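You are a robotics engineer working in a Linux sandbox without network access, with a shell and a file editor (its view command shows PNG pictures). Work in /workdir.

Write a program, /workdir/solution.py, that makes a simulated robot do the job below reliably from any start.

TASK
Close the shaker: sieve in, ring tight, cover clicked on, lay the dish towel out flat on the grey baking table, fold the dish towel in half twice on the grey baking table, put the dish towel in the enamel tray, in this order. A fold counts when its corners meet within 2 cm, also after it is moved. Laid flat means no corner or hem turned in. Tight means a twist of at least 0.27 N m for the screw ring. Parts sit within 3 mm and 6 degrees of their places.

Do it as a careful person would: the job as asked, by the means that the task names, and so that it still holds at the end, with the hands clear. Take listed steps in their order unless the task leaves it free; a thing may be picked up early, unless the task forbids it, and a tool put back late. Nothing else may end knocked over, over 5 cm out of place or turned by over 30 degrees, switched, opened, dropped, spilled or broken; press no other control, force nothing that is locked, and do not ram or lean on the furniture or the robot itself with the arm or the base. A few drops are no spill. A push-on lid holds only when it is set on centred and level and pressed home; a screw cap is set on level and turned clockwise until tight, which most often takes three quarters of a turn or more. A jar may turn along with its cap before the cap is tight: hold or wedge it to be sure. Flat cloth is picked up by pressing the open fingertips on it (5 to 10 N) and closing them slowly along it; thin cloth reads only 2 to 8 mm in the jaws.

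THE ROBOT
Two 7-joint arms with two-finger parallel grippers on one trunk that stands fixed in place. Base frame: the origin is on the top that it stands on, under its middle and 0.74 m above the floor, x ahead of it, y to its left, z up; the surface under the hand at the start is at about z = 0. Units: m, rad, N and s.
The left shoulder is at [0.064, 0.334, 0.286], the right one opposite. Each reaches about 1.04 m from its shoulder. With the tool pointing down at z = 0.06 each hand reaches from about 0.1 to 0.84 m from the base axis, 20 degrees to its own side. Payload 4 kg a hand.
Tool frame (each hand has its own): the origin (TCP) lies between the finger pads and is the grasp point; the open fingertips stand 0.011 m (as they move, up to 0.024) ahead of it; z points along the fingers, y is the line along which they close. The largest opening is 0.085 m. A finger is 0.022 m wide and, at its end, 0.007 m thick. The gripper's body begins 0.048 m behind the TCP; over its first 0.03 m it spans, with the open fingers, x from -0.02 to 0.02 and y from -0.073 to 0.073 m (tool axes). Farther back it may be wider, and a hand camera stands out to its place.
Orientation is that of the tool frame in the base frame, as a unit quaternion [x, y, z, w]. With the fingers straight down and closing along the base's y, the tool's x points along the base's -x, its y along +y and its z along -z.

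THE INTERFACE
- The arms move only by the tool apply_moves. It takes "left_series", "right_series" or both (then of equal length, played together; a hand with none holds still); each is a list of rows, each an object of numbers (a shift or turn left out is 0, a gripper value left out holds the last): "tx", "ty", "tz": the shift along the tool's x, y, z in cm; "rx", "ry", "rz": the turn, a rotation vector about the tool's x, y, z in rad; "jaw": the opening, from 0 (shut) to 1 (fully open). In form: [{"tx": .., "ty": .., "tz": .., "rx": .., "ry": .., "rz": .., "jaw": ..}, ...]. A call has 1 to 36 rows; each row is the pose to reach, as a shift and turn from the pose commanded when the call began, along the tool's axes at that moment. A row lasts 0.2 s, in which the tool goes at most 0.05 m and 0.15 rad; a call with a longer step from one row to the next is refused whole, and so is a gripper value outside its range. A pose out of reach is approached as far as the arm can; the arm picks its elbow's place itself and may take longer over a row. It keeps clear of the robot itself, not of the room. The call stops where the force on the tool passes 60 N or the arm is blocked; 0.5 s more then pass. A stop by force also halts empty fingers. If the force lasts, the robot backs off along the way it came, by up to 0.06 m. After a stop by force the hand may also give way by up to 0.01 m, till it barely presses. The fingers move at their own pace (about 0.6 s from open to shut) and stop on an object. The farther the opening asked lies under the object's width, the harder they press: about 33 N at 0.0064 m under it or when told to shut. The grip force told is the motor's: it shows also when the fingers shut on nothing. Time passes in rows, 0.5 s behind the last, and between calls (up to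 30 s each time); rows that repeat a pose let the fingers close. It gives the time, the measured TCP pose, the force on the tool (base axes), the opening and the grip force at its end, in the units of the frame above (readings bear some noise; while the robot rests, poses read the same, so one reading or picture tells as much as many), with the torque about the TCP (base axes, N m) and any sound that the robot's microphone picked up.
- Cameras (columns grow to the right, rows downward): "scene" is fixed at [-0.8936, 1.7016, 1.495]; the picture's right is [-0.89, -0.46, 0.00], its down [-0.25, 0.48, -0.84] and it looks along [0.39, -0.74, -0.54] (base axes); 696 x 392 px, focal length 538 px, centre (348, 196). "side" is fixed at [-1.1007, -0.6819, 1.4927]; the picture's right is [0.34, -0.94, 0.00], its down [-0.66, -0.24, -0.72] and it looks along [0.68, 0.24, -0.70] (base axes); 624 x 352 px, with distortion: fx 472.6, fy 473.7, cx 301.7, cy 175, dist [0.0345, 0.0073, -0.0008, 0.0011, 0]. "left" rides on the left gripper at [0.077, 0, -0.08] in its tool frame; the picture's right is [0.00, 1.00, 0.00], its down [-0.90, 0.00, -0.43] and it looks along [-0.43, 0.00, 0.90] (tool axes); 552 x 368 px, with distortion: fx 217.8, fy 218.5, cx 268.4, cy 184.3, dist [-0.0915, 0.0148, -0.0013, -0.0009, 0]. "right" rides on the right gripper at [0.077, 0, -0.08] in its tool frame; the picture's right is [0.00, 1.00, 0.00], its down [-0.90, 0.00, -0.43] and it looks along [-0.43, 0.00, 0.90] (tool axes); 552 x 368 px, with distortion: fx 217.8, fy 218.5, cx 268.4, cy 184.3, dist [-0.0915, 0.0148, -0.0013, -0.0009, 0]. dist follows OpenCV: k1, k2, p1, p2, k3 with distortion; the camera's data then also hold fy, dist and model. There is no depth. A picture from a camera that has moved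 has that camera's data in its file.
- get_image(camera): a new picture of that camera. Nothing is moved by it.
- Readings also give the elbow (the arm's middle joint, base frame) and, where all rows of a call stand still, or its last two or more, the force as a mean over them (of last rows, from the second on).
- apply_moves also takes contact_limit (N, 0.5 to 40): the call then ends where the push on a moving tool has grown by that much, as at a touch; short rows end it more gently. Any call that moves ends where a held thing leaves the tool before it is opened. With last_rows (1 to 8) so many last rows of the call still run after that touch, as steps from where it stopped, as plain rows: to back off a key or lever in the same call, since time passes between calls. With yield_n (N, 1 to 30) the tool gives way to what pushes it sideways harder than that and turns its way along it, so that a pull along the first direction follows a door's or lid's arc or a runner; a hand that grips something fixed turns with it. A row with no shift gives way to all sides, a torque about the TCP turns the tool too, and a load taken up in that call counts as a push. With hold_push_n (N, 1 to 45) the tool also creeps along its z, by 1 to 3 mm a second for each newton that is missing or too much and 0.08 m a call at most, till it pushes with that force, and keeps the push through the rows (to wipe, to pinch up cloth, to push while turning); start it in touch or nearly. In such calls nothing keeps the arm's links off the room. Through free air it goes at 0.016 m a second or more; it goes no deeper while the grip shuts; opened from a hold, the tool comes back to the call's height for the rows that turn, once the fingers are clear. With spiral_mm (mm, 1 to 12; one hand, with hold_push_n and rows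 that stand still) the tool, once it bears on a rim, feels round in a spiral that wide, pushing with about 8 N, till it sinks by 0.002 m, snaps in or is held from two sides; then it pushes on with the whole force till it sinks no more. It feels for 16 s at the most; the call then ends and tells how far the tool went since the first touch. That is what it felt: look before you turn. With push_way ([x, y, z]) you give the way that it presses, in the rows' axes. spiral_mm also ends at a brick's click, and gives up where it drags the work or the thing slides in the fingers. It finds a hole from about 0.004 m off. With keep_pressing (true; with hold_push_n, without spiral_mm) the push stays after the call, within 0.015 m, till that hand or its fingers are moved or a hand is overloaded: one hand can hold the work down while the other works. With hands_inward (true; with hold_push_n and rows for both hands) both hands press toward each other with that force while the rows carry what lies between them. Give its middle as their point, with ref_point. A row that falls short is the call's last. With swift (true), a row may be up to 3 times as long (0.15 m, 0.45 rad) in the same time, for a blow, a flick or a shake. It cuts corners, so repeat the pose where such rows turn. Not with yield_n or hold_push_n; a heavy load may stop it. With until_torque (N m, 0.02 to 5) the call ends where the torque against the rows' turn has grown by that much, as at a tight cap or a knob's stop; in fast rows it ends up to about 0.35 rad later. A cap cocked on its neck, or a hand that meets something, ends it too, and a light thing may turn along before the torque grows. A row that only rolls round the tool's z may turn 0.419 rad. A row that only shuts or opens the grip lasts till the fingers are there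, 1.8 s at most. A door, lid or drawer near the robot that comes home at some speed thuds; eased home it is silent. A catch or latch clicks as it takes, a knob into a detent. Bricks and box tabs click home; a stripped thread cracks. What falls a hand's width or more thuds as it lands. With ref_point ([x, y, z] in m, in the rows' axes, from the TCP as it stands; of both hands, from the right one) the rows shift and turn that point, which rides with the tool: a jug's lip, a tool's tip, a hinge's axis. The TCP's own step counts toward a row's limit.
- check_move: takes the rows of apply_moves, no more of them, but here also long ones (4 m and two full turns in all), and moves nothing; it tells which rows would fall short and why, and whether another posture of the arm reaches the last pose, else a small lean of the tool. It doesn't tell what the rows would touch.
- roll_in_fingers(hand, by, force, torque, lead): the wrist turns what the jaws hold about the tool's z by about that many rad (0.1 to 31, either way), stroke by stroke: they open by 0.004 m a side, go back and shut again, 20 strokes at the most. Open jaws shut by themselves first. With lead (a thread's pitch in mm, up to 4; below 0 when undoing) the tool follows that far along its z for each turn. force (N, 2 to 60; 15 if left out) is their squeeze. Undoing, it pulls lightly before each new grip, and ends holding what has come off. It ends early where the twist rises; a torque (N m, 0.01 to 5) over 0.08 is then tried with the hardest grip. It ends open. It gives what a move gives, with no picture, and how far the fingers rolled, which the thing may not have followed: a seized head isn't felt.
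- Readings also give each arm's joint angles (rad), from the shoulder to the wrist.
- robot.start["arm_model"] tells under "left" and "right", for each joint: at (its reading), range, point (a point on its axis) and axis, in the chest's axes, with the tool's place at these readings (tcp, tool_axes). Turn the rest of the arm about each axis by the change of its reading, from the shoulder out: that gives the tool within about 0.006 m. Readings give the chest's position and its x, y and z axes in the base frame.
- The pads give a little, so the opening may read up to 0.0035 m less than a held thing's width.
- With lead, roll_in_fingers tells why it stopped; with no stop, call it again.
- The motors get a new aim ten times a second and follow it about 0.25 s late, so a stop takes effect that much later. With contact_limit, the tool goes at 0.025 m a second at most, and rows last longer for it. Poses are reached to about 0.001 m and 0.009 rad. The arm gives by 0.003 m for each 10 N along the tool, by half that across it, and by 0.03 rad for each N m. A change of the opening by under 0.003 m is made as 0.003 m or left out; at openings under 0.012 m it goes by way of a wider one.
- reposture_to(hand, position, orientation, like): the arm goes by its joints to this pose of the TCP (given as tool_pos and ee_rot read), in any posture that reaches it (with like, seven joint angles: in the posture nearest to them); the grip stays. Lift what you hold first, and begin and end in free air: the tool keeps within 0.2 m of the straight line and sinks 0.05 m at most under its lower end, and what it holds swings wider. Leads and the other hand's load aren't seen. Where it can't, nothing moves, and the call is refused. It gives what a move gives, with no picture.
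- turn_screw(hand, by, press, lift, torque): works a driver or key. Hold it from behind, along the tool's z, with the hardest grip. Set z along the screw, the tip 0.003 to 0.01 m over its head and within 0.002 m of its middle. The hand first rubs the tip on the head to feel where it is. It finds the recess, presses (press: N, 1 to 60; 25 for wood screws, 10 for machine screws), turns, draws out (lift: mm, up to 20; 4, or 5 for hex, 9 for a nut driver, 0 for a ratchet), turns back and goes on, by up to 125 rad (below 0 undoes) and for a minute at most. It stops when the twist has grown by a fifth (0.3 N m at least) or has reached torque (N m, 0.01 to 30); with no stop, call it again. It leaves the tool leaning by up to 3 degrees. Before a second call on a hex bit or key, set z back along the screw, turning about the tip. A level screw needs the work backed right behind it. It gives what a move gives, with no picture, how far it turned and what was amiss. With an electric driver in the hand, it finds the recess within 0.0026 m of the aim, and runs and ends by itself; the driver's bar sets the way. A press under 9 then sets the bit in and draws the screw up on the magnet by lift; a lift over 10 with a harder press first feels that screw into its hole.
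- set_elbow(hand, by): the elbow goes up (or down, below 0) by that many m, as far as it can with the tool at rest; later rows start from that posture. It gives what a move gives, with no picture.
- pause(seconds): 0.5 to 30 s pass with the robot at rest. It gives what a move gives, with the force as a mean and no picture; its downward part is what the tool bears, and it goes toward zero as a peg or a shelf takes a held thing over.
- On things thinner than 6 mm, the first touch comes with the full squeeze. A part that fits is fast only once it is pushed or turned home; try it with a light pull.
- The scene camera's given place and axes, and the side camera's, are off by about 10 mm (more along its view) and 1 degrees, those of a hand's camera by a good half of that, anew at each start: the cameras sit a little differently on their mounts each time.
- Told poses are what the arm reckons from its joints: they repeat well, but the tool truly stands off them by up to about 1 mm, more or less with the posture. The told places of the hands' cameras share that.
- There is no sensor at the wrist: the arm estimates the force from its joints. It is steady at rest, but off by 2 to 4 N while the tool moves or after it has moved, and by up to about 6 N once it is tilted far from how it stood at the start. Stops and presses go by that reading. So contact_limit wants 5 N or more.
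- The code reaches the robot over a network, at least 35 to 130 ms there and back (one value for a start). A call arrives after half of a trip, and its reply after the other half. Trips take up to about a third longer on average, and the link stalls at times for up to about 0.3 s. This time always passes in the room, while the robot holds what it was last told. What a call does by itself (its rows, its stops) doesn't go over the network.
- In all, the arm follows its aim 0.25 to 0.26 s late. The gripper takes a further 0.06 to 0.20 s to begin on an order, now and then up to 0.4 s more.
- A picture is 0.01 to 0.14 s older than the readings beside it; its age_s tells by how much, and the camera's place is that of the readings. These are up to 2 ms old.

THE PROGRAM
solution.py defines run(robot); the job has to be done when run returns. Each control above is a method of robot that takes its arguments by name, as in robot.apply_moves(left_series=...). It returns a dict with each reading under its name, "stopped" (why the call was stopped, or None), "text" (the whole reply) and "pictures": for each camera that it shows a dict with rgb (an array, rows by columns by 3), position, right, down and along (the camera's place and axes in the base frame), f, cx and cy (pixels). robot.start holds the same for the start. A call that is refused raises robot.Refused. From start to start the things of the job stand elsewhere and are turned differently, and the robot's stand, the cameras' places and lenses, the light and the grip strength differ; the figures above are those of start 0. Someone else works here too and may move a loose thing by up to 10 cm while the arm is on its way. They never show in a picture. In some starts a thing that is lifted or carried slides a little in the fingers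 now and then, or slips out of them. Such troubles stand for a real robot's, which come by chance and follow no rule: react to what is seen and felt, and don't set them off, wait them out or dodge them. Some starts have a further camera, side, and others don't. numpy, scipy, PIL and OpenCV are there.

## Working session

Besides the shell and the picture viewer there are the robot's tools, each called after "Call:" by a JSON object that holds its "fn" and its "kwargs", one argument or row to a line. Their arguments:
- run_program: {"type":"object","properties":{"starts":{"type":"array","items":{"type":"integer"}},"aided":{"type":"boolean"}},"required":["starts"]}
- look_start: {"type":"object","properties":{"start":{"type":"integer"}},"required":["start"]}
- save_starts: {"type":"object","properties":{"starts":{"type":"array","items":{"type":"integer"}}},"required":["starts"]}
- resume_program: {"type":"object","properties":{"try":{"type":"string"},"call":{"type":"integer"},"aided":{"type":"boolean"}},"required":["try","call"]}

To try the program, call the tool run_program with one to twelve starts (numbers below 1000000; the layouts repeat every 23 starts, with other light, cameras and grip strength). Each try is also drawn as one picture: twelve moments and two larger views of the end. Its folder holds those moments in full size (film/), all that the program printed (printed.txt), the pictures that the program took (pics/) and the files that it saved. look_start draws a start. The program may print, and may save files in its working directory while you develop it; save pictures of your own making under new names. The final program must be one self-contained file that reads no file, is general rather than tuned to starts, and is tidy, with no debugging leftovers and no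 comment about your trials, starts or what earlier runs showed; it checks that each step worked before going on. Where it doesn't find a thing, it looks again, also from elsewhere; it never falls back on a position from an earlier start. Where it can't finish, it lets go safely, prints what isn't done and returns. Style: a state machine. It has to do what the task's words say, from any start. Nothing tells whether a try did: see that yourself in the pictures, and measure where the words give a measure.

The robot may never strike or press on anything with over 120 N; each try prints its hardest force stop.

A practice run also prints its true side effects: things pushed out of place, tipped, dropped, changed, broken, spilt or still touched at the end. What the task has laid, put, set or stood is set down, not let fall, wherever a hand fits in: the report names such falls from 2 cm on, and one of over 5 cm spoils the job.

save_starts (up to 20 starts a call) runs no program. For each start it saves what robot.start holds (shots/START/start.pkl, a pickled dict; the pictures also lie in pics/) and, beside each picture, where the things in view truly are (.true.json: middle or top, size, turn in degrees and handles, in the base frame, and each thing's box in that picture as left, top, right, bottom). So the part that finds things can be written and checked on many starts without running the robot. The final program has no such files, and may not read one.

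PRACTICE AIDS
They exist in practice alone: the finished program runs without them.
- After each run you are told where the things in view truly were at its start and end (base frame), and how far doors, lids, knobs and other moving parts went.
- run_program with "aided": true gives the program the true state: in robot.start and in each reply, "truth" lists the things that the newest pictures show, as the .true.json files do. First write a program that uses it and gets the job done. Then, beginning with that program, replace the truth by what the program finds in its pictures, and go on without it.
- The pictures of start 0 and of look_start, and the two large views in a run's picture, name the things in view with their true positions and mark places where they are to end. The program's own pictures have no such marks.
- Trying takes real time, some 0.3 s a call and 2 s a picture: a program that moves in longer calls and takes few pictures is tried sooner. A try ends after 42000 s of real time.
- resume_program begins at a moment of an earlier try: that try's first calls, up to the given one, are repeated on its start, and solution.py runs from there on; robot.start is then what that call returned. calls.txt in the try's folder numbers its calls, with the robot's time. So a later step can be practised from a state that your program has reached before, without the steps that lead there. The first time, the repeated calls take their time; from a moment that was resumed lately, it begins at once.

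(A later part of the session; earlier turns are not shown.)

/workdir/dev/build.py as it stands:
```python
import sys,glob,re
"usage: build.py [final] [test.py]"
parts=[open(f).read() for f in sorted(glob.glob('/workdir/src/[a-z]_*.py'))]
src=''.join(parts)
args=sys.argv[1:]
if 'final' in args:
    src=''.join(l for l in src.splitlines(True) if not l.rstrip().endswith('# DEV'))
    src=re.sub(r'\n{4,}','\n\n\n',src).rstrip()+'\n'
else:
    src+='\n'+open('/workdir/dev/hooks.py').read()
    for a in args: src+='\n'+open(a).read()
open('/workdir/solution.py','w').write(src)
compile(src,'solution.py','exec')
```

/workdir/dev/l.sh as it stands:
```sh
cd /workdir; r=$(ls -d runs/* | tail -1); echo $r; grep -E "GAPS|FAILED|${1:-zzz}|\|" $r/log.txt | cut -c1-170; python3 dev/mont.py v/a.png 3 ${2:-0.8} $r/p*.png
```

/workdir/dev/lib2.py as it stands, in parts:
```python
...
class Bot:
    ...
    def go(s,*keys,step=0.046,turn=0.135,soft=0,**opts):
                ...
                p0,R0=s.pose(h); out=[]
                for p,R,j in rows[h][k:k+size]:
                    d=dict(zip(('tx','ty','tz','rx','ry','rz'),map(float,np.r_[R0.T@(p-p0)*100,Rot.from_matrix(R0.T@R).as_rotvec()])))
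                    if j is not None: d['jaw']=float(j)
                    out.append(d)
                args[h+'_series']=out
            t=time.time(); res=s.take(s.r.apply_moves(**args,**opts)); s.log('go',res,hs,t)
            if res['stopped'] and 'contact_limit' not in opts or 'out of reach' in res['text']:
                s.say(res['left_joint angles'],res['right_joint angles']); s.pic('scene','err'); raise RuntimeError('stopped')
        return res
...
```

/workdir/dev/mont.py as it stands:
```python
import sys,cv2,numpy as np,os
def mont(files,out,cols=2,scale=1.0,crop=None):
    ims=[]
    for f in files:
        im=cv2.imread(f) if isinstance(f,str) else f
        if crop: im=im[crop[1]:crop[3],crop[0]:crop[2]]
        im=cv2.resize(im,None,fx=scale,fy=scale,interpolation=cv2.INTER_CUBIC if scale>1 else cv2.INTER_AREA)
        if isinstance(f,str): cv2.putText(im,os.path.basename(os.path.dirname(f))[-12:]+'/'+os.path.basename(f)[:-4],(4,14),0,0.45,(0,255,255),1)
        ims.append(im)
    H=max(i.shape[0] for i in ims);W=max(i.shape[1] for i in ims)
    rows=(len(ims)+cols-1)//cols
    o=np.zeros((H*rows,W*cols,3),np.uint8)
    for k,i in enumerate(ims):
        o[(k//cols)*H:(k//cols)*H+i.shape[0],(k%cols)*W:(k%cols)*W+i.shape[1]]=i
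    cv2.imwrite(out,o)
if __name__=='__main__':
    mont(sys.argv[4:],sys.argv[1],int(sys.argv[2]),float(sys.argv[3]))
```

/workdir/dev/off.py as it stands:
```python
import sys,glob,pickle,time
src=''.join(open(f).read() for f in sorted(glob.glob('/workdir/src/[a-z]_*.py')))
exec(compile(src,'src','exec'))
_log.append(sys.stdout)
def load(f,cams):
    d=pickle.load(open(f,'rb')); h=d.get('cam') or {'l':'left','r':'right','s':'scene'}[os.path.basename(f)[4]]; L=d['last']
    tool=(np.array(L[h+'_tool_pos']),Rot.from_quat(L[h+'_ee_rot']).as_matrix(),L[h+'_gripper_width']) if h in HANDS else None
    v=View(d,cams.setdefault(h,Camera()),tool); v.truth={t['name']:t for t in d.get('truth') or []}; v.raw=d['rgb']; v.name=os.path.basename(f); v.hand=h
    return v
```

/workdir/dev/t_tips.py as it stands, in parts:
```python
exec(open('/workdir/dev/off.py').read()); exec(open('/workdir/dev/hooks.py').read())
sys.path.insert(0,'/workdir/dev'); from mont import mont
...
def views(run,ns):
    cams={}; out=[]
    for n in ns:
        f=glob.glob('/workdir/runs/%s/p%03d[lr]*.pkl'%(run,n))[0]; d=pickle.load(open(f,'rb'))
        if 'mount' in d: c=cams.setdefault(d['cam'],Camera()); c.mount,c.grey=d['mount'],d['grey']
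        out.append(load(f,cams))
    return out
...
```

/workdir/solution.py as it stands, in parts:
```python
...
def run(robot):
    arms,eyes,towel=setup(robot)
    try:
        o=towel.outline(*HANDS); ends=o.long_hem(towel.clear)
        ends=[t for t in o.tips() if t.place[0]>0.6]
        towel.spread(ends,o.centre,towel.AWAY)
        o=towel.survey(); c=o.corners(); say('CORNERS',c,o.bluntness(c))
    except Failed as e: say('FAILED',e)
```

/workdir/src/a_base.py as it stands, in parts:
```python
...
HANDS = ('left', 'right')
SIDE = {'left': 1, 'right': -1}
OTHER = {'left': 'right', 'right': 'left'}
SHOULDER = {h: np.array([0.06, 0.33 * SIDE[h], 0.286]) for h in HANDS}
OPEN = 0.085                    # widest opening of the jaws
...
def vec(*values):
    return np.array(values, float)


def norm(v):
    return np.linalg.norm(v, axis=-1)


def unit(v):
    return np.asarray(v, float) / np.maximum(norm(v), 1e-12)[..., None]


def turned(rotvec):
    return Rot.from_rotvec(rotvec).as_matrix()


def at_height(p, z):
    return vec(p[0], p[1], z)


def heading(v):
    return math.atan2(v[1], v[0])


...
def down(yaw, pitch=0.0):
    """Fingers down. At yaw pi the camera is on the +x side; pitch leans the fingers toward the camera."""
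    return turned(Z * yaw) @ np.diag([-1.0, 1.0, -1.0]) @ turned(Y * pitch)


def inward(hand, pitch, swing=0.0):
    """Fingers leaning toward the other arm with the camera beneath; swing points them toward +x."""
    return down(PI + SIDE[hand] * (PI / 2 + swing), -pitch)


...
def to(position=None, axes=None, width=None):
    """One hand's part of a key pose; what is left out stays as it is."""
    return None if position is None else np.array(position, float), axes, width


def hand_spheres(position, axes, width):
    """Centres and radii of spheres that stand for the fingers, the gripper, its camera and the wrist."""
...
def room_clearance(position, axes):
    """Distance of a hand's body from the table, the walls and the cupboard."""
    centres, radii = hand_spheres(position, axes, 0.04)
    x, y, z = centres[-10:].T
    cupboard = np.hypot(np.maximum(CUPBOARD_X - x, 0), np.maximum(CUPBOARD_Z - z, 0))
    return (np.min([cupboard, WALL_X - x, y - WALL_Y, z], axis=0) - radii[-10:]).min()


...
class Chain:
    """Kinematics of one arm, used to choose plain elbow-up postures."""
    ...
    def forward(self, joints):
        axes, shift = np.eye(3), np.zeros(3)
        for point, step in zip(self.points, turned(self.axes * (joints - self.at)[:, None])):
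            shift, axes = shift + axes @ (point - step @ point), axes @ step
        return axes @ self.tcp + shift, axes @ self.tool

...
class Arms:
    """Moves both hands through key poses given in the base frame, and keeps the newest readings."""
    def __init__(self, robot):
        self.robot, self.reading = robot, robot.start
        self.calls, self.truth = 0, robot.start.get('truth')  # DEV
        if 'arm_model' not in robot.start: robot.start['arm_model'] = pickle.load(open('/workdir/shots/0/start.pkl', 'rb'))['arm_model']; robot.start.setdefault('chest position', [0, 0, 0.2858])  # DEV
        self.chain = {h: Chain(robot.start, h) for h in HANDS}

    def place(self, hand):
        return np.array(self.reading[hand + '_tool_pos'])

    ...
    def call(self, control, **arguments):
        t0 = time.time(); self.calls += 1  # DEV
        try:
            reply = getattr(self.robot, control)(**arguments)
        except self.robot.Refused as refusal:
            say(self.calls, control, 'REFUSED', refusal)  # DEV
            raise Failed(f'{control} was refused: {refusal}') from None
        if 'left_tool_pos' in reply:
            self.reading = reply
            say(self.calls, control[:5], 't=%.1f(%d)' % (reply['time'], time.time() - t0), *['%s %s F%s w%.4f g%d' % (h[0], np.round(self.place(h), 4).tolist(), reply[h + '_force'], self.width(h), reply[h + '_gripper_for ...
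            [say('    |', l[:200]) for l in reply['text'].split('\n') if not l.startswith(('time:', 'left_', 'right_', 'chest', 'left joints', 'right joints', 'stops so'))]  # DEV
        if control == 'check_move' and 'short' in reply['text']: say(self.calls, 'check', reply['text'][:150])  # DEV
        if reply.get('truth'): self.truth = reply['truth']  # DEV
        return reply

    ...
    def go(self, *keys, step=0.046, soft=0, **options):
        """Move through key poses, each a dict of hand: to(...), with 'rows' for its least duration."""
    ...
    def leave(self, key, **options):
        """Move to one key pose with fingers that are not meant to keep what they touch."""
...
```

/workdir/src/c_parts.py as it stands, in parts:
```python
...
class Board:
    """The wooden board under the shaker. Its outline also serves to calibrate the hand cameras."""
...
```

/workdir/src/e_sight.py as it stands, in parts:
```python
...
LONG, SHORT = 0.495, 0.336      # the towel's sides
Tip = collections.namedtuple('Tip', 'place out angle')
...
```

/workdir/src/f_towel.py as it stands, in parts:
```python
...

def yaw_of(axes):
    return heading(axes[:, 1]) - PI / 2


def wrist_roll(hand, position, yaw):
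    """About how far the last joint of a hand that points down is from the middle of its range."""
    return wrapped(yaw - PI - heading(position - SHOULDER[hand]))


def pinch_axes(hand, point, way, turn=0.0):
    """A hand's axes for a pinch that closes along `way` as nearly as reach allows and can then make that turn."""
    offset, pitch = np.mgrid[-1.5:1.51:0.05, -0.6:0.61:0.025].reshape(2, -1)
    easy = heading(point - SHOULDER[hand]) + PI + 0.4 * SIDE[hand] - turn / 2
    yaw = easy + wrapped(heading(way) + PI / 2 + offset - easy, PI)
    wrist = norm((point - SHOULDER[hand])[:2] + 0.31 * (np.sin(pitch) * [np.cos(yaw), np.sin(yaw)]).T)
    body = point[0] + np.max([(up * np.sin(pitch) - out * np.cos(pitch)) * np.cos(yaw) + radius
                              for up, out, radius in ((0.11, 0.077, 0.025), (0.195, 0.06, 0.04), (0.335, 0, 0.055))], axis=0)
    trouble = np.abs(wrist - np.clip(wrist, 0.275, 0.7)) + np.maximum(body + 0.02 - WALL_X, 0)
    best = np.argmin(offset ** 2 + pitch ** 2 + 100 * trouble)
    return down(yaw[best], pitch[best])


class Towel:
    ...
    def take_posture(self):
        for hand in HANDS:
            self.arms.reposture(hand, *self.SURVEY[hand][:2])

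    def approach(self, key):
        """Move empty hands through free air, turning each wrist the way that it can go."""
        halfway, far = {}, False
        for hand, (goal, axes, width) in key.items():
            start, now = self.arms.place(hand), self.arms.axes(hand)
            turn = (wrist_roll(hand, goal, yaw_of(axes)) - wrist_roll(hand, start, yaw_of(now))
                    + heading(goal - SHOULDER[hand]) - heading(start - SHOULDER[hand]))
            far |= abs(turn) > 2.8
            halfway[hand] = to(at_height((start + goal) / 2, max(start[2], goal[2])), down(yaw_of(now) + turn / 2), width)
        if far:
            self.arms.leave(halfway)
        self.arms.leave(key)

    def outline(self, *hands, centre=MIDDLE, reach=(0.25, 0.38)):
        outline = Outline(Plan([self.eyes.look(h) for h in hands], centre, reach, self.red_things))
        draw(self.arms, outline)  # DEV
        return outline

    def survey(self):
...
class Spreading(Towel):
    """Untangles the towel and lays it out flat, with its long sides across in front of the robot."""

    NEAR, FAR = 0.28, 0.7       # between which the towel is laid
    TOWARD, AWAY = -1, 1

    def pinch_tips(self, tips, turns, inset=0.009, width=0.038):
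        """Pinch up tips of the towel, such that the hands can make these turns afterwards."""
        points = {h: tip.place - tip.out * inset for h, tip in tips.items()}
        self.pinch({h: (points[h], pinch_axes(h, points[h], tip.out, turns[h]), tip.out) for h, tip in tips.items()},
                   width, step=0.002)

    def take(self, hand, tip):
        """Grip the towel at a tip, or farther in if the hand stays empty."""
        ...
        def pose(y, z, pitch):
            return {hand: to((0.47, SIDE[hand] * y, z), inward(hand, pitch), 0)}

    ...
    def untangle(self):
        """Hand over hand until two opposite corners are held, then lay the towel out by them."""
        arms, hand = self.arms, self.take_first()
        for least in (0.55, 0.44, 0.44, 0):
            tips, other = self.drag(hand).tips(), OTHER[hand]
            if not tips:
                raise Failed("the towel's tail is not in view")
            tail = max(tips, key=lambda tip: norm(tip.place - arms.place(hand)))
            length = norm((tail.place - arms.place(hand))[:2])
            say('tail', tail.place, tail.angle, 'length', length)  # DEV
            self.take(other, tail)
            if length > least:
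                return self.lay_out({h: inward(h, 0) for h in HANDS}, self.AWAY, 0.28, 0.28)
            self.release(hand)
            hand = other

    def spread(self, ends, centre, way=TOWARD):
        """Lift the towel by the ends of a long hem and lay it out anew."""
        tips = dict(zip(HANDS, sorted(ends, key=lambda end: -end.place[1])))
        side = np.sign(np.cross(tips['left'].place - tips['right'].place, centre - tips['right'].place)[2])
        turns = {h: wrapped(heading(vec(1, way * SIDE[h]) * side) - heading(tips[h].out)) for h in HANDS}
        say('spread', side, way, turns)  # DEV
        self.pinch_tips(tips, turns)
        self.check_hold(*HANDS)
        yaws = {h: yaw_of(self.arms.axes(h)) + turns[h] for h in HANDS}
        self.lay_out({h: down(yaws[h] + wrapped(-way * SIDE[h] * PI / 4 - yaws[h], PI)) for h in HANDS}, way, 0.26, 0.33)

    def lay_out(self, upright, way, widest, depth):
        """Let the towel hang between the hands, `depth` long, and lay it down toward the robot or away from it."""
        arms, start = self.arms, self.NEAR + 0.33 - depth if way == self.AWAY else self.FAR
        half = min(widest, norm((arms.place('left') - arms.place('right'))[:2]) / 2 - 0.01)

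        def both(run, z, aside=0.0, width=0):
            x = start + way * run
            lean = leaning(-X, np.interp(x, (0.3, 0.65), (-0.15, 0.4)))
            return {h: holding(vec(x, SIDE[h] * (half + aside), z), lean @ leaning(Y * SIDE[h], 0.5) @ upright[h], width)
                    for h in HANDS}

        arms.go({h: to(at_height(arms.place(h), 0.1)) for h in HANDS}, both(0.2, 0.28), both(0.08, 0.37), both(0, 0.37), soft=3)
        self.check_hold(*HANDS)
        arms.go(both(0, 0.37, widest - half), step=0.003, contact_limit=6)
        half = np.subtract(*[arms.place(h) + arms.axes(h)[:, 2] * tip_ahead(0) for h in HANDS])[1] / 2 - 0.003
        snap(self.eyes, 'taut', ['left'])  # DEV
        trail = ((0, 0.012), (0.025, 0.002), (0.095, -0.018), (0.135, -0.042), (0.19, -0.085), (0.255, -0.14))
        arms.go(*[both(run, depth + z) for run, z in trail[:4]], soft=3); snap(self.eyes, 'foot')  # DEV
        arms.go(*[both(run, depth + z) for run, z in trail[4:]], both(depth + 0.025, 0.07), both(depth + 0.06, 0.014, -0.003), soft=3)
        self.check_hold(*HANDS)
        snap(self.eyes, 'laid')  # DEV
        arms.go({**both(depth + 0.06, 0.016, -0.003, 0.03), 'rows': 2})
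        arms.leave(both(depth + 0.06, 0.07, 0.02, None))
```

View /workdir/v/a.png

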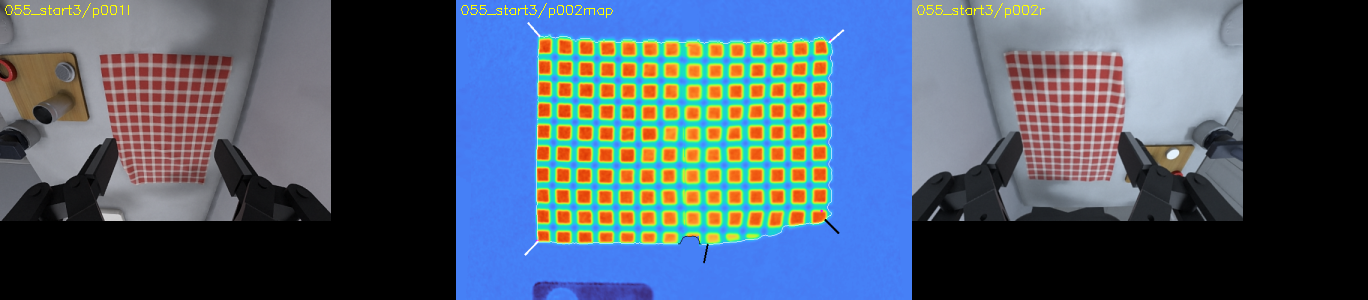

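```bash
cd /workdir; cat > dev/dry.py <<'E'
exec(open('/workdir/dev/off.py').read())
np.set_printoptions(precision=3,suppress=True)
def snap(*a,**k): pass
def draw(*a,**k): pass
def gaps(*a,**k): pass
QUIET=[True]
_say=say
def say(*a):
    if not QUIET[0]: _say(*a)
class Fake:
    class Refused(Exception): pass
    def __init__(s):
        s.start=pickle.load(open('/workdir/shots/0/start.pkl','rb')); s.ch={h:Chain(s.start,h) for h in HANDS}
        s.q={h:np.array(s.start[h+'_joint angles']) for h in HANDS}; s.pose={h:s.ch[h].forward(s.q[h]) for h in HANDS}; s.w={h:0.085 for h in HANDS}; s.t=0; s.notes=[]; s.near=9; s.room=9; s.margin=9
    def reply(s,text='',stopped=None):
        d={'time':s.t,'text':text,'stopped':stopped}
        for h in HANDS: d.update({h+'_tool_pos':s.pose[h][0].tolist(),h+'_ee_rot':Rot.from_matrix(s.pose[h][1]).as_quat().tolist(),h+'_gripper_width':max(s.w[h],0.002),h+'_force':[0,0,0],h+'_gripper_force':0,h+'_joint angles':s.q[h].tolist()})
        return d
    def track(s,h,q,p,R):
        c=s.ch[h]
        for it in range(12):
            ax=np.eye(3); sh=np.zeros(3); A=[];P=[]
            for pt,a,st in zip(c.points,c.axes,turned(c.axes*(q-c.at)[:,None])):
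                A.append(ax@a); P.append(ax@pt+sh); sh,ax=sh+ax@(pt-st@pt),ax@st
            tp,tR=ax@c.tcp+sh,ax@c.tool; e=np.r_[p-tp,0.3*Rot.from_matrix(R@tR.T).as_rotvec()]
            if norm(e)<3e-4 and it: break
            J=np.r_[np.cross(A,tp-np.array(P)).T,0.3*np.array(A).T]
            free=np.ones(7)
            for _ in range(2):
                Jf=J*free; Jp=Jf.T@np.linalg.inv(Jf@Jf.T+1e-4*np.eye(6)); dq=Jp@e
                if not it:
                    x=(q-c.range.mean(axis=1))/(np.ptp(c.range,axis=1)/2); dq+=free*((np.eye(7)-Jp@Jf)@(-0.1*x**7-0.03*q*[0,0,1,0,0,0,0]))
                bad=(q+dq<c.range[:,0]+0.02)|(q+dq>c.range[:,1]-0.02)
                if not bad.any(): break
                free[bad]=0
            q=np.clip(q+dq,c.range[:,0]+0.02,c.range[:,1]-0.02)
        return q,norm(e)
    def rows(s,h,rows):
        p0,R0=s.pose[h]
        return [(p0+R0@vec(*[r.get(k,0) for k in('tx','ty','tz')])/100,R0@turned(vec(*[r.get(k,0) for k in('rx','ry','rz')])),r.get('jaw')) for r in rows]
    def apply_moves(s,**k):
        R={h:s.rows(h,k[h+'_series']) for h in HANDS if h+'_series' in k}; n=len(next(iter(R.values()))); text=''
        for i in range(n):
            for h in R:
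                p,r,j=R[h][i]
                if norm(p-s.pose[h][0])>0.0501 or norm(Rot.from_matrix(r.T@s.pose[h][1]).as_rotvec())>0.1501: s.notes.append(('step',h))
                s.q[h],e=s.track(h,s.q[h],p,r); s.pose[h]=p,r
                if j is not None: s.w[h]=j*OPEN
                m=np.minimum(s.q[h]-s.ch[h].range[:,0],s.ch[h].range[:,1]-s.q[h]); s.margin=min(s.margin,m.min()); s.room=min(s.room,room_clearance(p,r))
                if e>0.003 and not text: s.notes.append(('reach',h,p.round(2).tolist(),'j%d'%(m.argmin()+1),round(m.min(),2))); text='x'
            (a,ra),(b,rb)=[hand_spheres(*s.pose[h],s.w[h]) for h in HANDS]; s.near=min(s.near,(norm(a[:,None]-b)-ra[:,None]-rb).min())
        s.t+=0.2*n+0.5; return s.reply()
    def check_move(s,**k): return {'text':''}
    def reposture_to(s,hand,position,orientation,like):
        s.q[hand]=np.array(like); s.pose[hand]=np.array(position),Rot.from_quat(orientation).as_matrix(); return s.reply()
    def report(s): return 't=%.0f hands %.3f room %.3f joint %.2f %s'%(s.t,s.near,s.room,s.margin,s.notes)
def dry(cls):
    f=Fake(); arms=Arms(f); t=cls(arms,None); t.board=Board(vec(0.135,0.16,0,0.1,0.125)); t.take_posture(); return f,arms,t
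def rect(centre,yaw,L=LONG,S=SHORT):
    R=turned(Z*yaw); return np.array([vec(*centre,0)+R@vec(a*S/2,b*L/2,0) for a,b in((1,-1),(1,1),(-1,1),(-1,-1))]),[unit(R@vec(a,b,0)) for a,b in((1,-1),(1,1),(-1,1),(-1,-1))]
E
cat > /tmp/t.py <<'E'
exec(open('/workdir/dev/dry.py').read())
import traceback
for name,centre,yaw,idx,way in (('far away',(0.5,0),0,(0,1),1),('far toward',(0.5,0),0,(0,1),-1),('near toward',(0.48,0),0,(2,3),-1),('near away',(0.48,0),0,(2,3),1),('diagL',(0.64,0),0.59,(2,3),-1),('diagR',(0.64,0),-0.59,(2,3),-1)):
    f,arms,t=dry(Spreading); c,o=rect(centre,yaw)
    try: t.spread([Tip(c[i],o[i],1.5) for i in idx],vec(*centre,0),way); t.approach(t.SURVEY)
    except Failed as e: print(e,[l.name+':%d'%l.lineno for l in traceback.extract_tb(e.__traceback__)])
    print(name,c[list(idx),:2].round(2).tolist(),f.report())
E
python3 /tmp/t.py
```

```text
the left hand would come too near the furniture ['<module>:5', 'spread:1391', 'pinch_tips:1324', 'pinch:1302', 'approach:1256', 'leave:242', 'go:218']
far away [[0.67, -0.25], [0.67, 0.25]] t=0 hands 9.000 room 9.000 joint 9.00 []
the left hand would come too near the furniture ['<module>:5', 'spread:1394', 'lay_out:1407', 'go:218']
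far toward [[0.67, -0.25], [0.67, 0.25]] t=4 hands 0.258 room -0.002 joint 0.72 []
the left hand would come too near the furniture ['<module>:5', 'spread:1394', 'lay_out:1407', 'go:218']
near toward [[0.31, 0.25], [0.31, -0.25]] t=4 hands 0.257 room 0.067 joint 0.03 []
near away [[0.31, 0.25], [0.31, -0.25]] t=21 hands 0.250 room 0.032 joint 0.03 []
the left hand would come too near the furniture ['<module>:5', 'spread:1394', 'lay_out:1407', 'go:218']
diagL [[0.36, 0.11], [0.64, -0.3]] t=6 hands 0.249 room 0.012 joint 0.35 []
the left hand would come too near the furniture ['<module>:5', 'spread:1394', 'lay_out:1407', 'go:218']
diagR [[0.64, 0.3], [0.36, -0.11]] t=6 hands 0.249 room 0.012 joint 0.35 []
```

```bash
cd /workdir; python3 - <<'E'
s=open('src/f_towel.py').read()
old=s[s.index("    def approach(self, key):"):s.index("    def outline(self, *hands")]
new='''    def approach(self, key):
        """Move empty hands through free air; each wrist turns away from the wall, and the way that it can go."""
        arms, keys = self.arms, [{}, {}, {}, key]
        for hand, (goal, axes, width) in key.items():
            start, now = arms.place(hand), arms.axes(hand)
            turn = (wrist_roll(hand, goal, yaw_of(axes)) - wrist_roll(hand, start, yaw_of(now))
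                    + heading(goal - SHOULDER[hand]) - heading(start - SHOULDER[hand]))
            if start[0] > 0.6:
                keys[0][hand] = to(off_wall(start))
            if abs(turn) > 2.8:
                keys[1][hand] = to(off_wall(at_height((start + goal) / 2, max(start[2], goal[2]))),
                                   down(yaw_of(now) + turn / 2), width)
            keys[2][hand] = to(off_wall(goal), axes, width)
        for part in keys[:3] + [key] * any(goal[0] > 0.6 for goal, _, _ in key.values()):
            if part:
                arms.leave(part)

'''
s=s.replace(old,new).replace("keys = self.arms, [{}, {}, {}, key]","keys = self.arms, [{}, {}, {}]").replace("keys[:3] + [key]","keys + [key]")
s=s.replace('''def yaw_of(axes):''','''def off_wall(position):
    """The nearest place in which a hand can turn freely."""
    return np.minimum(position, (0.6, 1, 1))


def yaw_of(axes):''')
s=s.replace("np.interp(x, (0.3, 0.65), (-0.15, 0.4))","np.interp(x, (0.3, 0.6, 0.7), (-0.15, 0.35, 0.75))")
s=s.replace("arms.go({h: to(at_height(arms.place(h), 0.1)) for h in HANDS}, both(0.2","arms.go({h: to(off_wall(at_height(arms.place(h), 0.1))) for h in HANDS}, both(0.2")
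s=s.replace('''    def spread(self, ends, centre, way=TOWARD):
        """Lift the towel by the ends of a long hem and lay it out anew."""''','''    def spread(self, ends, centre):
        """Lift the towel by the ends of a long hem and lay it out anew, the same side up."""''')
s=s.replace('''        side = np.sign(np.cross(''','''        way = np.sign(np.cross(''').replace("heading(vec(1, way * SIDE[h]) * side)","heading(vec(way, SIDE[h]))").replace("say('spread', side, way, turns)","say('spread', way, turns)")
s=s.replace("    TOWARD, AWAY = -1, 1\n","").replace("self.AWAY, 0.28, 0.28","1, 0.28, 0.28").replace("self.NEAR + 0.33 - depth if way == self.AWAY else self.FAR","self.NEAR + (0.33 - depth) / 2 if way > 0 else self.FAR")
s=s.replace('''lay it down toward the robot or away from it."""''','''lay it down along x, this way."""''')
open('src/f_towel.py','w').write(s)
E
cat > /tmp/t.py <<'E'
exec(open('/workdir/dev/dry.py').read())
import traceback
for name,centre,yaw,idx in (('far',(0.5,0),0,(0,1)),('far2',(0.47,0),0,(0,1)),('near',(0.48,0),0,(2,3)),('diagL',(0.64,0),0.59,(2,3)),('diagR',(0.64,0),-0.59,(2,3))):
    f,arms,t=dry(Spreading); c,o=rect(centre,yaw)
    try: t.spread([Tip(c[i],o[i],1.5) for i in idx],vec(*centre,0)); t.approach(t.SURVEY)
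    except Failed as e: print(e,[l.name+':%d'%l.lineno for l in traceback.extract_tb(e.__traceback__)])
    print(name,c[list(idx),:2].round(2).tolist(),f.report())
for hand in HANDS:
  for a in (-0.7,0,0.7):
    f,arms,t=dry(Spreading); s=SIDE[hand]
    try:
        arms.go({hand:to((0.47,s*0.4,0.04),inward(hand,0.6),0)}); t.take(OTHER[hand],Tip(vec(0.47,-s*0.17,0),turned(Z*a)@Y*-s,1.5))
        t.lay_out({h: inward(h, 0) for h in HANDS},1,0.28,0.28); t.approach(t.SURVEY)
    except Failed as e: print(e,[l.name+':%d'%l.lineno for l in traceback.extract_tb(e.__traceback__)])
    print('diag',hand,a,f.report())
E
python3 /tmp/t.py
```

```text
the left hand would come too near the furniture ['<module>:5', 'spread:1399', 'pinch_tips:1332', 'pinch:1311', 'approach:1265', 'leave:242', 'go:218']
far [[0.67, -0.25], [0.67, 0.25]] t=4 hands 0.251 room 0.072 joint 0.75 []
far2 [[0.64, -0.25], [0.64, 0.25]] t=27 hands 0.247 room 0.005 joint 0.19 []
near [[0.31, 0.25], [0.31, -0.25]] t=20 hands 0.250 room 0.013 joint 0.03 []
diagL [[0.36, 0.11], [0.64, -0.3]] t=22 hands 0.249 room 0.012 joint 0.19 []
diagR [[0.64, 0.3], [0.36, -0.11]] t=22 hands 0.249 room 0.012 joint 0.19 []
diag left -0.7 t=22 hands 0.250 room 0.036 joint 0.31 []
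diag left 0 t=24 hands 0.250 room 0.036 joint 0.31 []
diag left 0.7 t=26 hands 0.250 room 0.036 joint 0.31 []
diag right -0.7 t=26 hands 0.250 room 0.036 joint 0.31 []
diag right 0 t=24 hands 0.250 room 0.036 joint 0.31 []
diag right 0.7 t=22 hands 0.250 room 0.036 joint 0.31 []
```

```bash
cd /workdir; sed -i 's/np.maximum(body + 0.02 - WALL_X, 0)/np.maximum(body + 0.032 - WALL_X, 0)/' src/f_towel.py; python3 - <<'E'
s=open('dev/dry.py').read()
s=s.replace("s.margin=min(s.margin,m.min());","s.where=(h[0],int(m.argmin()+1),p.round(2).tolist()) if m.min()<s.margin else s.where; s.margin=min(s.margin,m.min());").replace("joint %.2f %s'%(s.t,s.near,s.room,s.margin,s.notes)","joint %.2f %s %s'%(s.t,s.near,s.room,s.margin,s.where,s.notes)").replace("s.margin=9","s.margin=9; s.where=None")
open('dev/dry.py','w').write(s)
E
python3 /tmp/t.py | head -5; sed -i 's/,towel.AWAY)/)/' dev/t.py; python3 dev/build.py dev/t.py
```

```text
far [[0.67, -0.25], [0.67, 0.25]] t=27 hands 0.247 room 0.016 joint 0.24 ('l', 6, [0.28, 0.24, 0.39]) []
far2 [[0.64, -0.25], [0.64, 0.25]] t=27 hands 0.247 room 0.016 joint 0.18 ('l', 5, [0.49, 0.18, 0.28]) []
near [[0.31, 0.25], [0.31, -0.25]] t=20 hands 0.250 room 0.013 joint 0.03 ('l', 4, [0.32, 0.24, 0.03]) []
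diagL [[0.36, 0.11], [0.64, -0.3]] t=22 hands 0.246 room 0.013 joint 0.19 ('l', 4, [0.31, 0.27, 0.03]) []
diagR [[0.64, 0.3], [0.36, -0.11]] t=22 hands 0.246 room 0.013 joint 0.19 ('r', 4, [0.31, -0.27, 0.03]) []
```

Call:
{"fn": "resume_program", "kwargs": {
  "try": "053_start3",
  "call": 119,
  "aided": true
}}

```text
start 3: the program ran to its end; ended at 275 s after 23 calls; force stops 0; side effects: none; picture: runs/056_start3/film.png
truly, at the start (base frame, m): sieve top middle [0.226, 0.212, 0.022], turned 130.0 degrees; screw ring middle [0.041, 0.22, 0.02], turned -144.0 degrees; dust cover middle [0.112, 0.088, 0.019], turned 70.0 degrees; dish towel middle [0.156, -0.186, 0.025], its own corners [[0.227, -0.292, 0.001], [0.125, -0.169, 0.001], [0.03, -0.14, 0.003], [0.232, -0.243, 0.026]], 15% lying open; grey baking table top [0.33, -0.23, 0.0], turned 90.0 degrees; towel tray top [0.129, -0.594, 0.004], turned -90.0 degrees; enamel tray middle [0.129, -0.594, 0.014], turned -90.0 degrees
truly, at the end (base frame, m): sieve top middle [0.232, 0.206, 0.022], turned 129.0 degrees; screw ring middle [0.047, 0.217, 0.02], turned -145.0 degrees; dust cover middle [0.116, 0.084, 0.019], turned 69.0 degrees; dish towel middle [0.511, -0.011, 0.001], its own corners [[0.692, -0.246, 0.012], [0.671, 0.236, 0.007], [0.331, 0.226, 0.006], [0.365, -0.257, 0.017]], 99% lying open; grey baking table top [0.33, -0.23, 0.0], turned 90.0 degrees; towel tray top [0.129, -0.594, 0.004], turned -90.0 degrees; shaker can middle [0.2, 0.119, 0.055], turned -91.0 degrees; small drying board middle [0.14, 0.155, 0.006], turned -91.0 degrees
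```

```bash
cd /workdir; sh dev/l.sh "apply|CORN|spread" 0.6; r=$(ls -d runs/* | tail -1); python3 dev/mont.py v/a.png 3 0.8 $r/p*taut.png $r/p*foot.png $(ls $r/p*l.png $r/p*r.png | sort | tail -2) $(ls $r/p*map.png | tail -1)
```

```text
runs/056_start3
GAPS survey (663 -245 15) (671 242 4) (328 244 6) (378 -230 1) 01:487 32:476 03:285 12:343 02:592 13:555 0.98
spread 1.0 {'left': 0.05497148167554844, 'right': 0.042721131770488086}
3 apply t=250.9(9) l [0.6002, 0.2351, 0.0874] F[-0.1, -1.0, -3.2] w0.0385 g0 r [0.6003, -0.2359, 0.0881] F[-1.6, -0.9, 0.2] w0.0382 g0
4 apply t=252.3(3) l [0.6627, 0.2357, 0.0886] F[-2.3, -0.5, -1.4] w0.0385 g0 r [0.6555, -0.2359, 0.0877] F[-1.6, -0.5, 1.6] w0.0382 g0
5 apply t=253.3(2) l [0.6638, 0.2357, 0.028] F[-0.9, -2.2, -4.0] w0.0385 g0 r [0.6562, -0.2361, 0.0277] F[-0.7, -0.4, 1.2] w0.0382 g0
6 apply t=254.8(8) l [0.6689, 0.2328, 0.0268] F[-0.8, -0.6, 7.1] w0.0011 g44 r [0.6574, -0.2326, 0.0265] F[-0.3, -0.1, 3.6] w0.0014 g44
GAPS shut (655 -236 19) (667 231 8) (352 248 7) (395 -217 1) 01:467 32:467 03:261 12:315 02:571 13:524 0.96
9 apply t=259.1(24) l [0.2848, 0.2339, 0.3883] F[-0.5, -2.6, -2.6] w0.0011 g44 r [0.2828, -0.2344, 0.3879] F[0.7, -0.5, 1.8] w0.0014 g44
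10 apply t=261.1(10) l [0.2846, 0.2428, 0.3895] F[-1.9, -4.7, -3.1] w0.0011 g45 r [0.282, -0.2426, 0.389] F[-0.3, 2.7, 1.3] w0.0014 g45
    | stopped in row 7 (right hand): the force on the tool changed by as much as was asked; the commanded pose now lies on the row's line, as far along as the tool got
GAPS taut (277 -245 383) (275 241 373) (244 243 46) (265 -242 50) 01:486 32:485 03:333 12:328 02:593 13:581 0.11
12 apply t=263.2(11) l [0.4143, 0.2397, 0.3087] F[-2.3, -2.3, -4.7] w0.0011 g44 r [0.4145, -0.2408, 0.3089] F[-1.6, 1.8, 0.3] w0.0014 g44
GAPS foot (410 -243 302) (408 237 290) (307 239 7) (337 -245 15) 01:480 32:484 03:296 12:300 02:574 13:559 0.3
15 apply t=266.3(17) l [0.6573, 0.2385, 0.0321] F[-0.9, -3.3, -3.4] w0.0011 g44 r [0.6593, -0.2366, 0.0325] F[0.4, -1.3, 1.7] w0.0014 g44
GAPS laid (660 -239 25) (662 235 14) (330 227 6) (365 -257 17) 01:474 32:485 03:295 12:332 02:571 13:574 0.99
18 apply t=267.6(5) l [0.6585, 0.2366, 0.0333] F[-0.6, -1.5, -4.0] w0.0299 g0 r [0.6577, -0.237, 0.0329] F[0.4, -1.5, -0.3] w0.0295 g0
19 apply t=268.7(3) l [0.6573, 0.2594, 0.0865] F[-0.5, -0.6, -5.7] w0.0299 g0 r [0.6567, -0.2599, 0.0874] F[0.1, 0.2, 0.3] w0.0295 g0
20 apply t=269.7(1) l [0.5994, 0.26, 0.087] F[-1.0, -2.4, -3.7] w0.0299 g0 r [0.601, -0.2607, 0.0873] F[0.4, -0.8, 0.5] w0.0295 g0
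21 apply t=274.8(7) l [0.4917, 0.1801, 0.2803] F[-0.2, -1.0, -0.9] w0.0853 g0 r [0.49, -0.1798, 0.2798] F[-0.5, 0.1, 0.6] w0.0850 g0
GAPS survey (692 -246 12) (671 236 7) (331 226 6) (365 -257 17) 01:482 32:484 03:327 12:340 02:594 13:580 0.99
CORNERS [[0.6888, -0.2459, 0.0], [0.6678, 0.2401, 0.0], [0.3279, 0.2262, 0.0], [0.3539, -0.2626, 0.0]] [0.0026, 0.0028, 0.003, 0.0097]
```

```bash
cd /workdir; grep -l "wipe" runs/0[34]*/solution.py | tail -3; f=$(grep -l "def wipe" runs/0[34]*/solution.py | tail -1); grep -A12 "def wipe" $f; grep -n "wipe(" $f; sed -n 1,200p src/b_view.py
```

```text
# ---------------------------------------------------------------- pictures

class Camera:
    """What is learnt about a camera: its offset from the told pose (own axes) and how it renders grey."""

    def __init__(self):
        self.mount, self.grey = np.zeros(6), None


class View:
    """One picture, with its geometry and its colours relative to the grey table."""

    def __init__(self, picture, camera, tool=None, load=None):
        self.camera, self.tool, self.load = camera, tool, load
        self.told = np.array(picture['position'], float)
        self.told_axes = Rot.from_matrix(np.column_stack([picture[k] for k in ('right', 'down', 'along')])).as_matrix()
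        self.focal = vec(picture['f'], picture.get('fy', picture['f']))
        self.centre = vec(picture['cx'], picture['cy'])
        self.dist = np.array(picture.get('dist', np.zeros(5)), float)
        rgb = picture['rgb'].astype(np.float32)
        level = rgb.mean(axis=2)
        bright = (level >= np.median(level)) & (rgb.max(axis=2) < 250)
        if camera.grey is None:
            camera.grey = np.median(rgb[bright] / level[bright, None], axis=0)
        self.rgb = rgb / (camera.grey * np.median(level[bright])).astype(np.float32)
        red, green, blue = cv2.split(cv2.GaussianBlur(self.rgb, (0, 0), 0.6))
        self.level = (red + green + blue) / 3
        self.redness = np.log((red + 0.06) / (green + 0.06))
        self.yellowness = np.log((green + 0.06) / (blue + 0.06))
        self.colour = cv2.merge([self.level, 1.5 * (red - green), 1.5 * (green - blue)])

    @property
    def place(self):
        return self.told + self.told_axes @ self.camera.mount[:3]

    @property
    def axes(self):
        return self.told_axes @ turned(self.camera.mount[3:])

    def project(self, points):
        local = (points - self.place) @ self.axes
        flat = local[..., :2] / np.maximum(local[..., 2:], 1e-3)
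        x, y = np.moveaxis(flat / np.maximum(norm(flat) / 2, 1)[..., None], -1, 0)
        k1, k2, p1, p2, k3 = self.dist
        r2 = x * x + y * y
        scale = 1 + r2 * (k1 + r2 * (k2 + r2 * k3))
        return np.stack([x * scale + 2 * p1 * x * y + p2 * (r2 + 2 * x * x),
                         y * scale + 2 * p2 * x * y + p1 * (r2 + 2 * y * y)], axis=-1) * self.focal + self.centre

    def rays(self, pixels):
        matrix = np.array([[self.focal[0], 0, self.centre[0]], [0, self.focal[1], self.centre[1]], [0, 0, 1]])
        flat = cv2.undistortPoints(np.array(pixels, float).reshape(-1, 1, 2), matrix, self.dist).reshape(-1, 2)
        return unit(np.c_[flat, np.ones(len(flat))] @ self.axes.T)

    def on_plane(self, pixels, height):
        rays = self.rays(pixels)
        return self.place + rays * ((height - self.place[2]) / np.minimum(rays[:, 2:], -1e-3))

    def clear(self, solids=(), margin=3):
        """1 where the picture is hidden neither by the hand's fingers and load nor by the hull of one of the solids."""
        mask = np.ones(self.level.shape, np.uint8)
        solids = list(solids)
        if self.tool is not None:
            position, axes, width = self.tool
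            tip, half = tip_ahead(width), width / 2
            sections = [(0.011, half, half + 0.008, tip), (0.011, half, half + 0.012, tip - 0.036),
                        (0.019, half - 0.006, half + 0.03, tip - 0.042), (0.02, 0, 0.075, -0.055)]
            solids += [] if self.load is None else [position + self.load @ axes.T]
            for side in (-1, 1):
                rims = [[(x * s, y * side, z) for s in (-1, 1) for y in (inner, outer)] for x, inner, outer, z in sections]
                solids += [position + np.array(a + b) @ axes.T for a, b in zip(rims, rims[1:])]
        for solid in solids:
            cv2.fillConvexPoly(mask, cv2.convexHull(np.round(self.project(solid)).astype(np.int32)), 0)
        return cv2.erode(mask, np.ones((2 * margin + 1,) * 2), borderValue=0).astype(np.float32)


def sample(image, pixels):
    """Values of an image at an array of pixel positions of any shape; 0 outside."""
    flat = pixels.reshape(-1, 2).astype(np.float32)
    grid = np.resize(flat, (-(-len(flat) // 1024), 1024, 2))
    values = cv2.remap(image, grid[..., 0], grid[..., 1], cv2.INTER_LINEAR)
    return values.reshape(-1, *image.shape[2:])[:len(flat)].reshape(pixels.shape[:-1] + image.shape[2:])


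def blobs(mask, least=1):
    """The connected parts of a mask, largest first."""
    _, labels, stats, _ = cv2.connectedComponentsWithStats(mask.astype(np.uint8))
    return [labels == i + 1 for i in np.argsort(-stats[1:, cv2.CC_STAT_AREA]) if stats[i + 1, cv2.CC_STAT_AREA] >= least]


def pixels_of(mask):
    return np.argwhere(mask)[:, ::-1].astype(float)


def outward(view, points, along):
    """Pixels of points on a curve, and the curve's normals in the picture (to the right of `along`, seen from above)."""
    pixels = view.project(points)
    tangent = unit(view.project(points + along * 0.0005) - pixels)
    return pixels, np.stack([-tangent[..., 1], tangent[..., 0]], axis=-1)


def nearest_edges(image, pixels, normals, reach):
    """Offset along each normal to the best edge within reach, and its contrast. In a
    one-channel image only edges count that fall along the normal."""
    steps = np.arange(-reach - 1, reach + 1.01, 0.25)
    profile = sample(image, pixels[:, None] + steps[:, None] * normals[:, None])
    fall = profile[:, :-6] - profile[:, 6:]
    contrast, steps = norm(fall) if fall.ndim == 3 else fall, steps[3:-3]
    peak = np.pad((contrast[:, 1:-1] >= contrast[:, :-2]) & (contrast[:, 1:-1] > contrast[:, 2:]), ((0, 0), (1, 1)))
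    best = np.argmax(peak * contrast * np.exp(-(steps / reach) ** 2), axis=1).clip(1, len(steps) - 2)
    before, top, after = (contrast[np.arange(len(best)), best + i] for i in (-1, 0, 1))
    shift = np.clip((before - after) / np.minimum(2 * (before - 2 * top + after), -1e-6), -0.5, 0.5)
    return steps[best] + 0.25 * shift, top * peak[np.arange(len(best)), best]


def fit_outline(guess, outline, sights, reaches, prior, faint=0.05):
    """Fit a model's outline to the edges in pictures.

    outline(values, view) gives points, tangents and which of them show; sights are (view, image, clear mask);
    prior(values) gives further residuals. Returns the values and the share of the outline found in place."""
    values = np.array(guess, float)
    for reach in reaches:
        found, shown = [], 0
        for view, image, clear in sights:
            points, along, shows = outline(values, view)
            pixels, normals = outward(view, points, along)
            offset, contrast = nearest_edges(image, pixels, normals, reach)
            shows = shows & (sample(clear, pixels) > 0.9)
            weight = np.sqrt(np.clip(contrast / (3 * faint), 0, 1)) * (contrast > faint) * shows
            found.append((view, pixels + normals * offset[:, None], normals, weight))
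            shown += shows.sum()

        def misses(v):
            return np.concatenate([((view.project(outline(v, view)[0]) - edge) * normals).sum(axis=1) * weight
                                   for view, edge, normals, weight in found])

        scale = 0.25 * reach
        values = least_squares(lambda v: np.r_[np.arcsinh(misses(v) / scale) * scale, prior(v)], values,
                               x_scale=0.01, max_nfev=12).x
    weights = np.concatenate([f[3] for f in found])
    return values, ((np.abs(misses(values)) < 0.8 * weights) & (weights > 0)).sum() / max(shown, 12)


class Eyes:
    """Takes pictures with the hand cameras."""

    def __init__(self, arms):
        self.arms, self.cameras = arms, {h: Camera() for h in HANDS}

    def look(self, hand, load=None):
        """A new view; load is the outline of what the hand holds, as points in the tool's frame."""
        picture = self.arms.call('get_image', camera=hand)['pictures'][hand]
        keep(self.arms, hand, picture, self.cameras[hand])  # DEV
        return View(picture, self.cameras[hand], (self.arms.place(hand), self.arms.axes(hand), self.arms.width(hand)), load)

    def look_from(self, hand, position, axes, load=None):
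        self.arms.travel(hand, position, axes, OPEN if load is None else None)
        return self.look(hand, load)
```

```bash
cd /workdir; for n in 034 035 036 037 038 039 040 041; do f=$(ls runs/${n}_*/solution.py | head -1); if sed -n '/^def run/,$p' $f | grep -q "0.045"; then echo == $n; sed -n '/^def run/,$p' $f | cut -c1-260 | head -20; fi; done | head -50
```

```text
(no output)
```

```bash
cd /workdir; cat > /tmp/t.py <<'E'
__name__='x'
exec(open('/workdir/dev/t_tips.py').read())
ims=[]
for run in ('049_start3','049_start6'):
    v=views(run,(3,))[0]; ims.append(v.raw[:,:,::-1].copy()); print(v.truth['enamel tray'])
    ims.append(cv2.applyColorMap(np.clip((v.level-0.6)*250,0,255).astype(np.uint8),cv2.COLORMAP_TURBO))
    ims.append(cv2.applyColorMap(np.clip((v.yellowness+0.1)*1000,0,255).astype(np.uint8),cv2.COLORMAP_TURBO))
mont(ims,'/workdir/v/m.png',3,0.83)
E
python3 /tmp/t.py; sed -n 1,75p src/c_parts.py
```

```text
{'name': 'enamel tray', 'centre': [0.129, -0.594, 0.014], 'size': [0.25, 0.31, 0.028], 'yaw': -90.0, 'tilt': 0, 'foot_top_z': [0.0, 0.028]}
{'name': 'enamel tray', 'centre': [0.133, -0.656, 0.014], 'size': [0.25, 0.31, 0.028], 'yaw': -70.0, 'tilt': 0, 'foot_top_z': [0.0, 0.028]}

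# ---------------------------------------------------------------- the board and the shaker's parts

BOARD_TOP = 0.012


class Board:
    """The wooden board under the shaker. Its outline also serves to calibrate the hand cameras."""

    def __init__(self, values):
        self.values = values
        self.centre, self.axes, self.half = vec(*values[:2], 0), turned(Z * values[2]), np.array(values[3:5])

    def beyond(self, points):
        """How far points lie outside the board (below 0: inside), and the way out."""
        local = ((points - self.centre) @ self.axes)[..., :2]
        corner = 0.012
        excess = np.abs(local) - self.half + corner
        way = np.where((excess > 0).any(axis=-1, keepdims=True), unit(np.maximum(excess, 0)),
                       excess == excess.max(axis=-1, keepdims=True)) * np.sign(local)
        distance = norm(np.maximum(excess, 0)) + np.minimum(excess.max(axis=-1), 0) - corner
        return distance, way @ self.axes[:, :2].T

    def outline(self, view):
        points, tangents = [], []
        for quarter in range(4):
            out, along = (self.axes @ turned(Z * quarter * PI / 2)).T[:2]
            depth, span = self.half[quarter % 2], self.half[1 - quarter % 2] - 0.018
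            middle = self.centre + out * depth
            height = 0.001 if (view.told - middle) @ out > 0 else BOARD_TOP - 0.001
            points.append(middle + Z * height + np.linspace(-span, span, 30)[:, None] * along)
            tangents.append(np.tile(along, (30, 1)))
        return np.concatenate(points), np.concatenate(tangents), np.ones(120, bool)

    @staticmethod
    def rough(view):
        """The board as the largest wood-coloured patch on the table, or None."""
        wood = (view.yellowness > 0.3) & (view.redness > 0.08) & (view.redness < view.yellowness)
        for patch in blobs(cv2.morphologyEx(wood.astype(np.uint8), cv2.MORPH_OPEN, np.ones((3, 3))), 40)[:3]:
            points = view.on_plane(pixels_of(patch), BOARD_TOP)[:, :2].astype(np.float32)
            centre, size, angle = cv2.minAreaRect(points)
            if 0.1 < min(size) and max(size) < 0.35 and -0.1 < centre[0] < WALL_X and WALL_Y < centre[1] < 0.5:
                return Board(vec(*centre, math.radians(angle), size[0] / 2, size[1] / 2))
        return None


def calibrate(views, board=None):
    """Fit the mount of the views' camera, and the board unless it is given, to the board's outline."""
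    camera = views[0].camera
    start = board or next((b for b in map(Board.rough, views) if b), None)
    if start is None:
        raise Failed('the board is not in view')

    def outline(values, view):
        camera.mount = values[:6]
        return Board(values[6:]).outline(view)

    def prior(values):
        return np.r_[values[:6] / ([0.01] * 3 + [0.02] * 3), (values[6:] - start.values) * (1e5 if board else 10)]

    sights = [(v, v.yellowness.clip(0, 0.5), v.clear(margin=12)) for v in views]
    values, share = fit_outline(np.r_[camera.mount, start.values], outline, sights, (16, 8, 4, 2), prior, 0.06)
    sights = [(v, v.colour[..., 2].copy(), v.clear(margin=5)) for v in views]
    values, share = fit_outline(values, outline, sights, (2, 1.5), prior, 0.03)
    camera.mount = values[:6]
    say('calibrate', values, share)  # DEV
    if share < 0.5:
        camera.mount = np.zeros(6)
        raise Failed("the board's outline does not fit")
    return Board(values[6:])


class Part:
    """A round part. Its pose is the middle of its underside and its axis.
```

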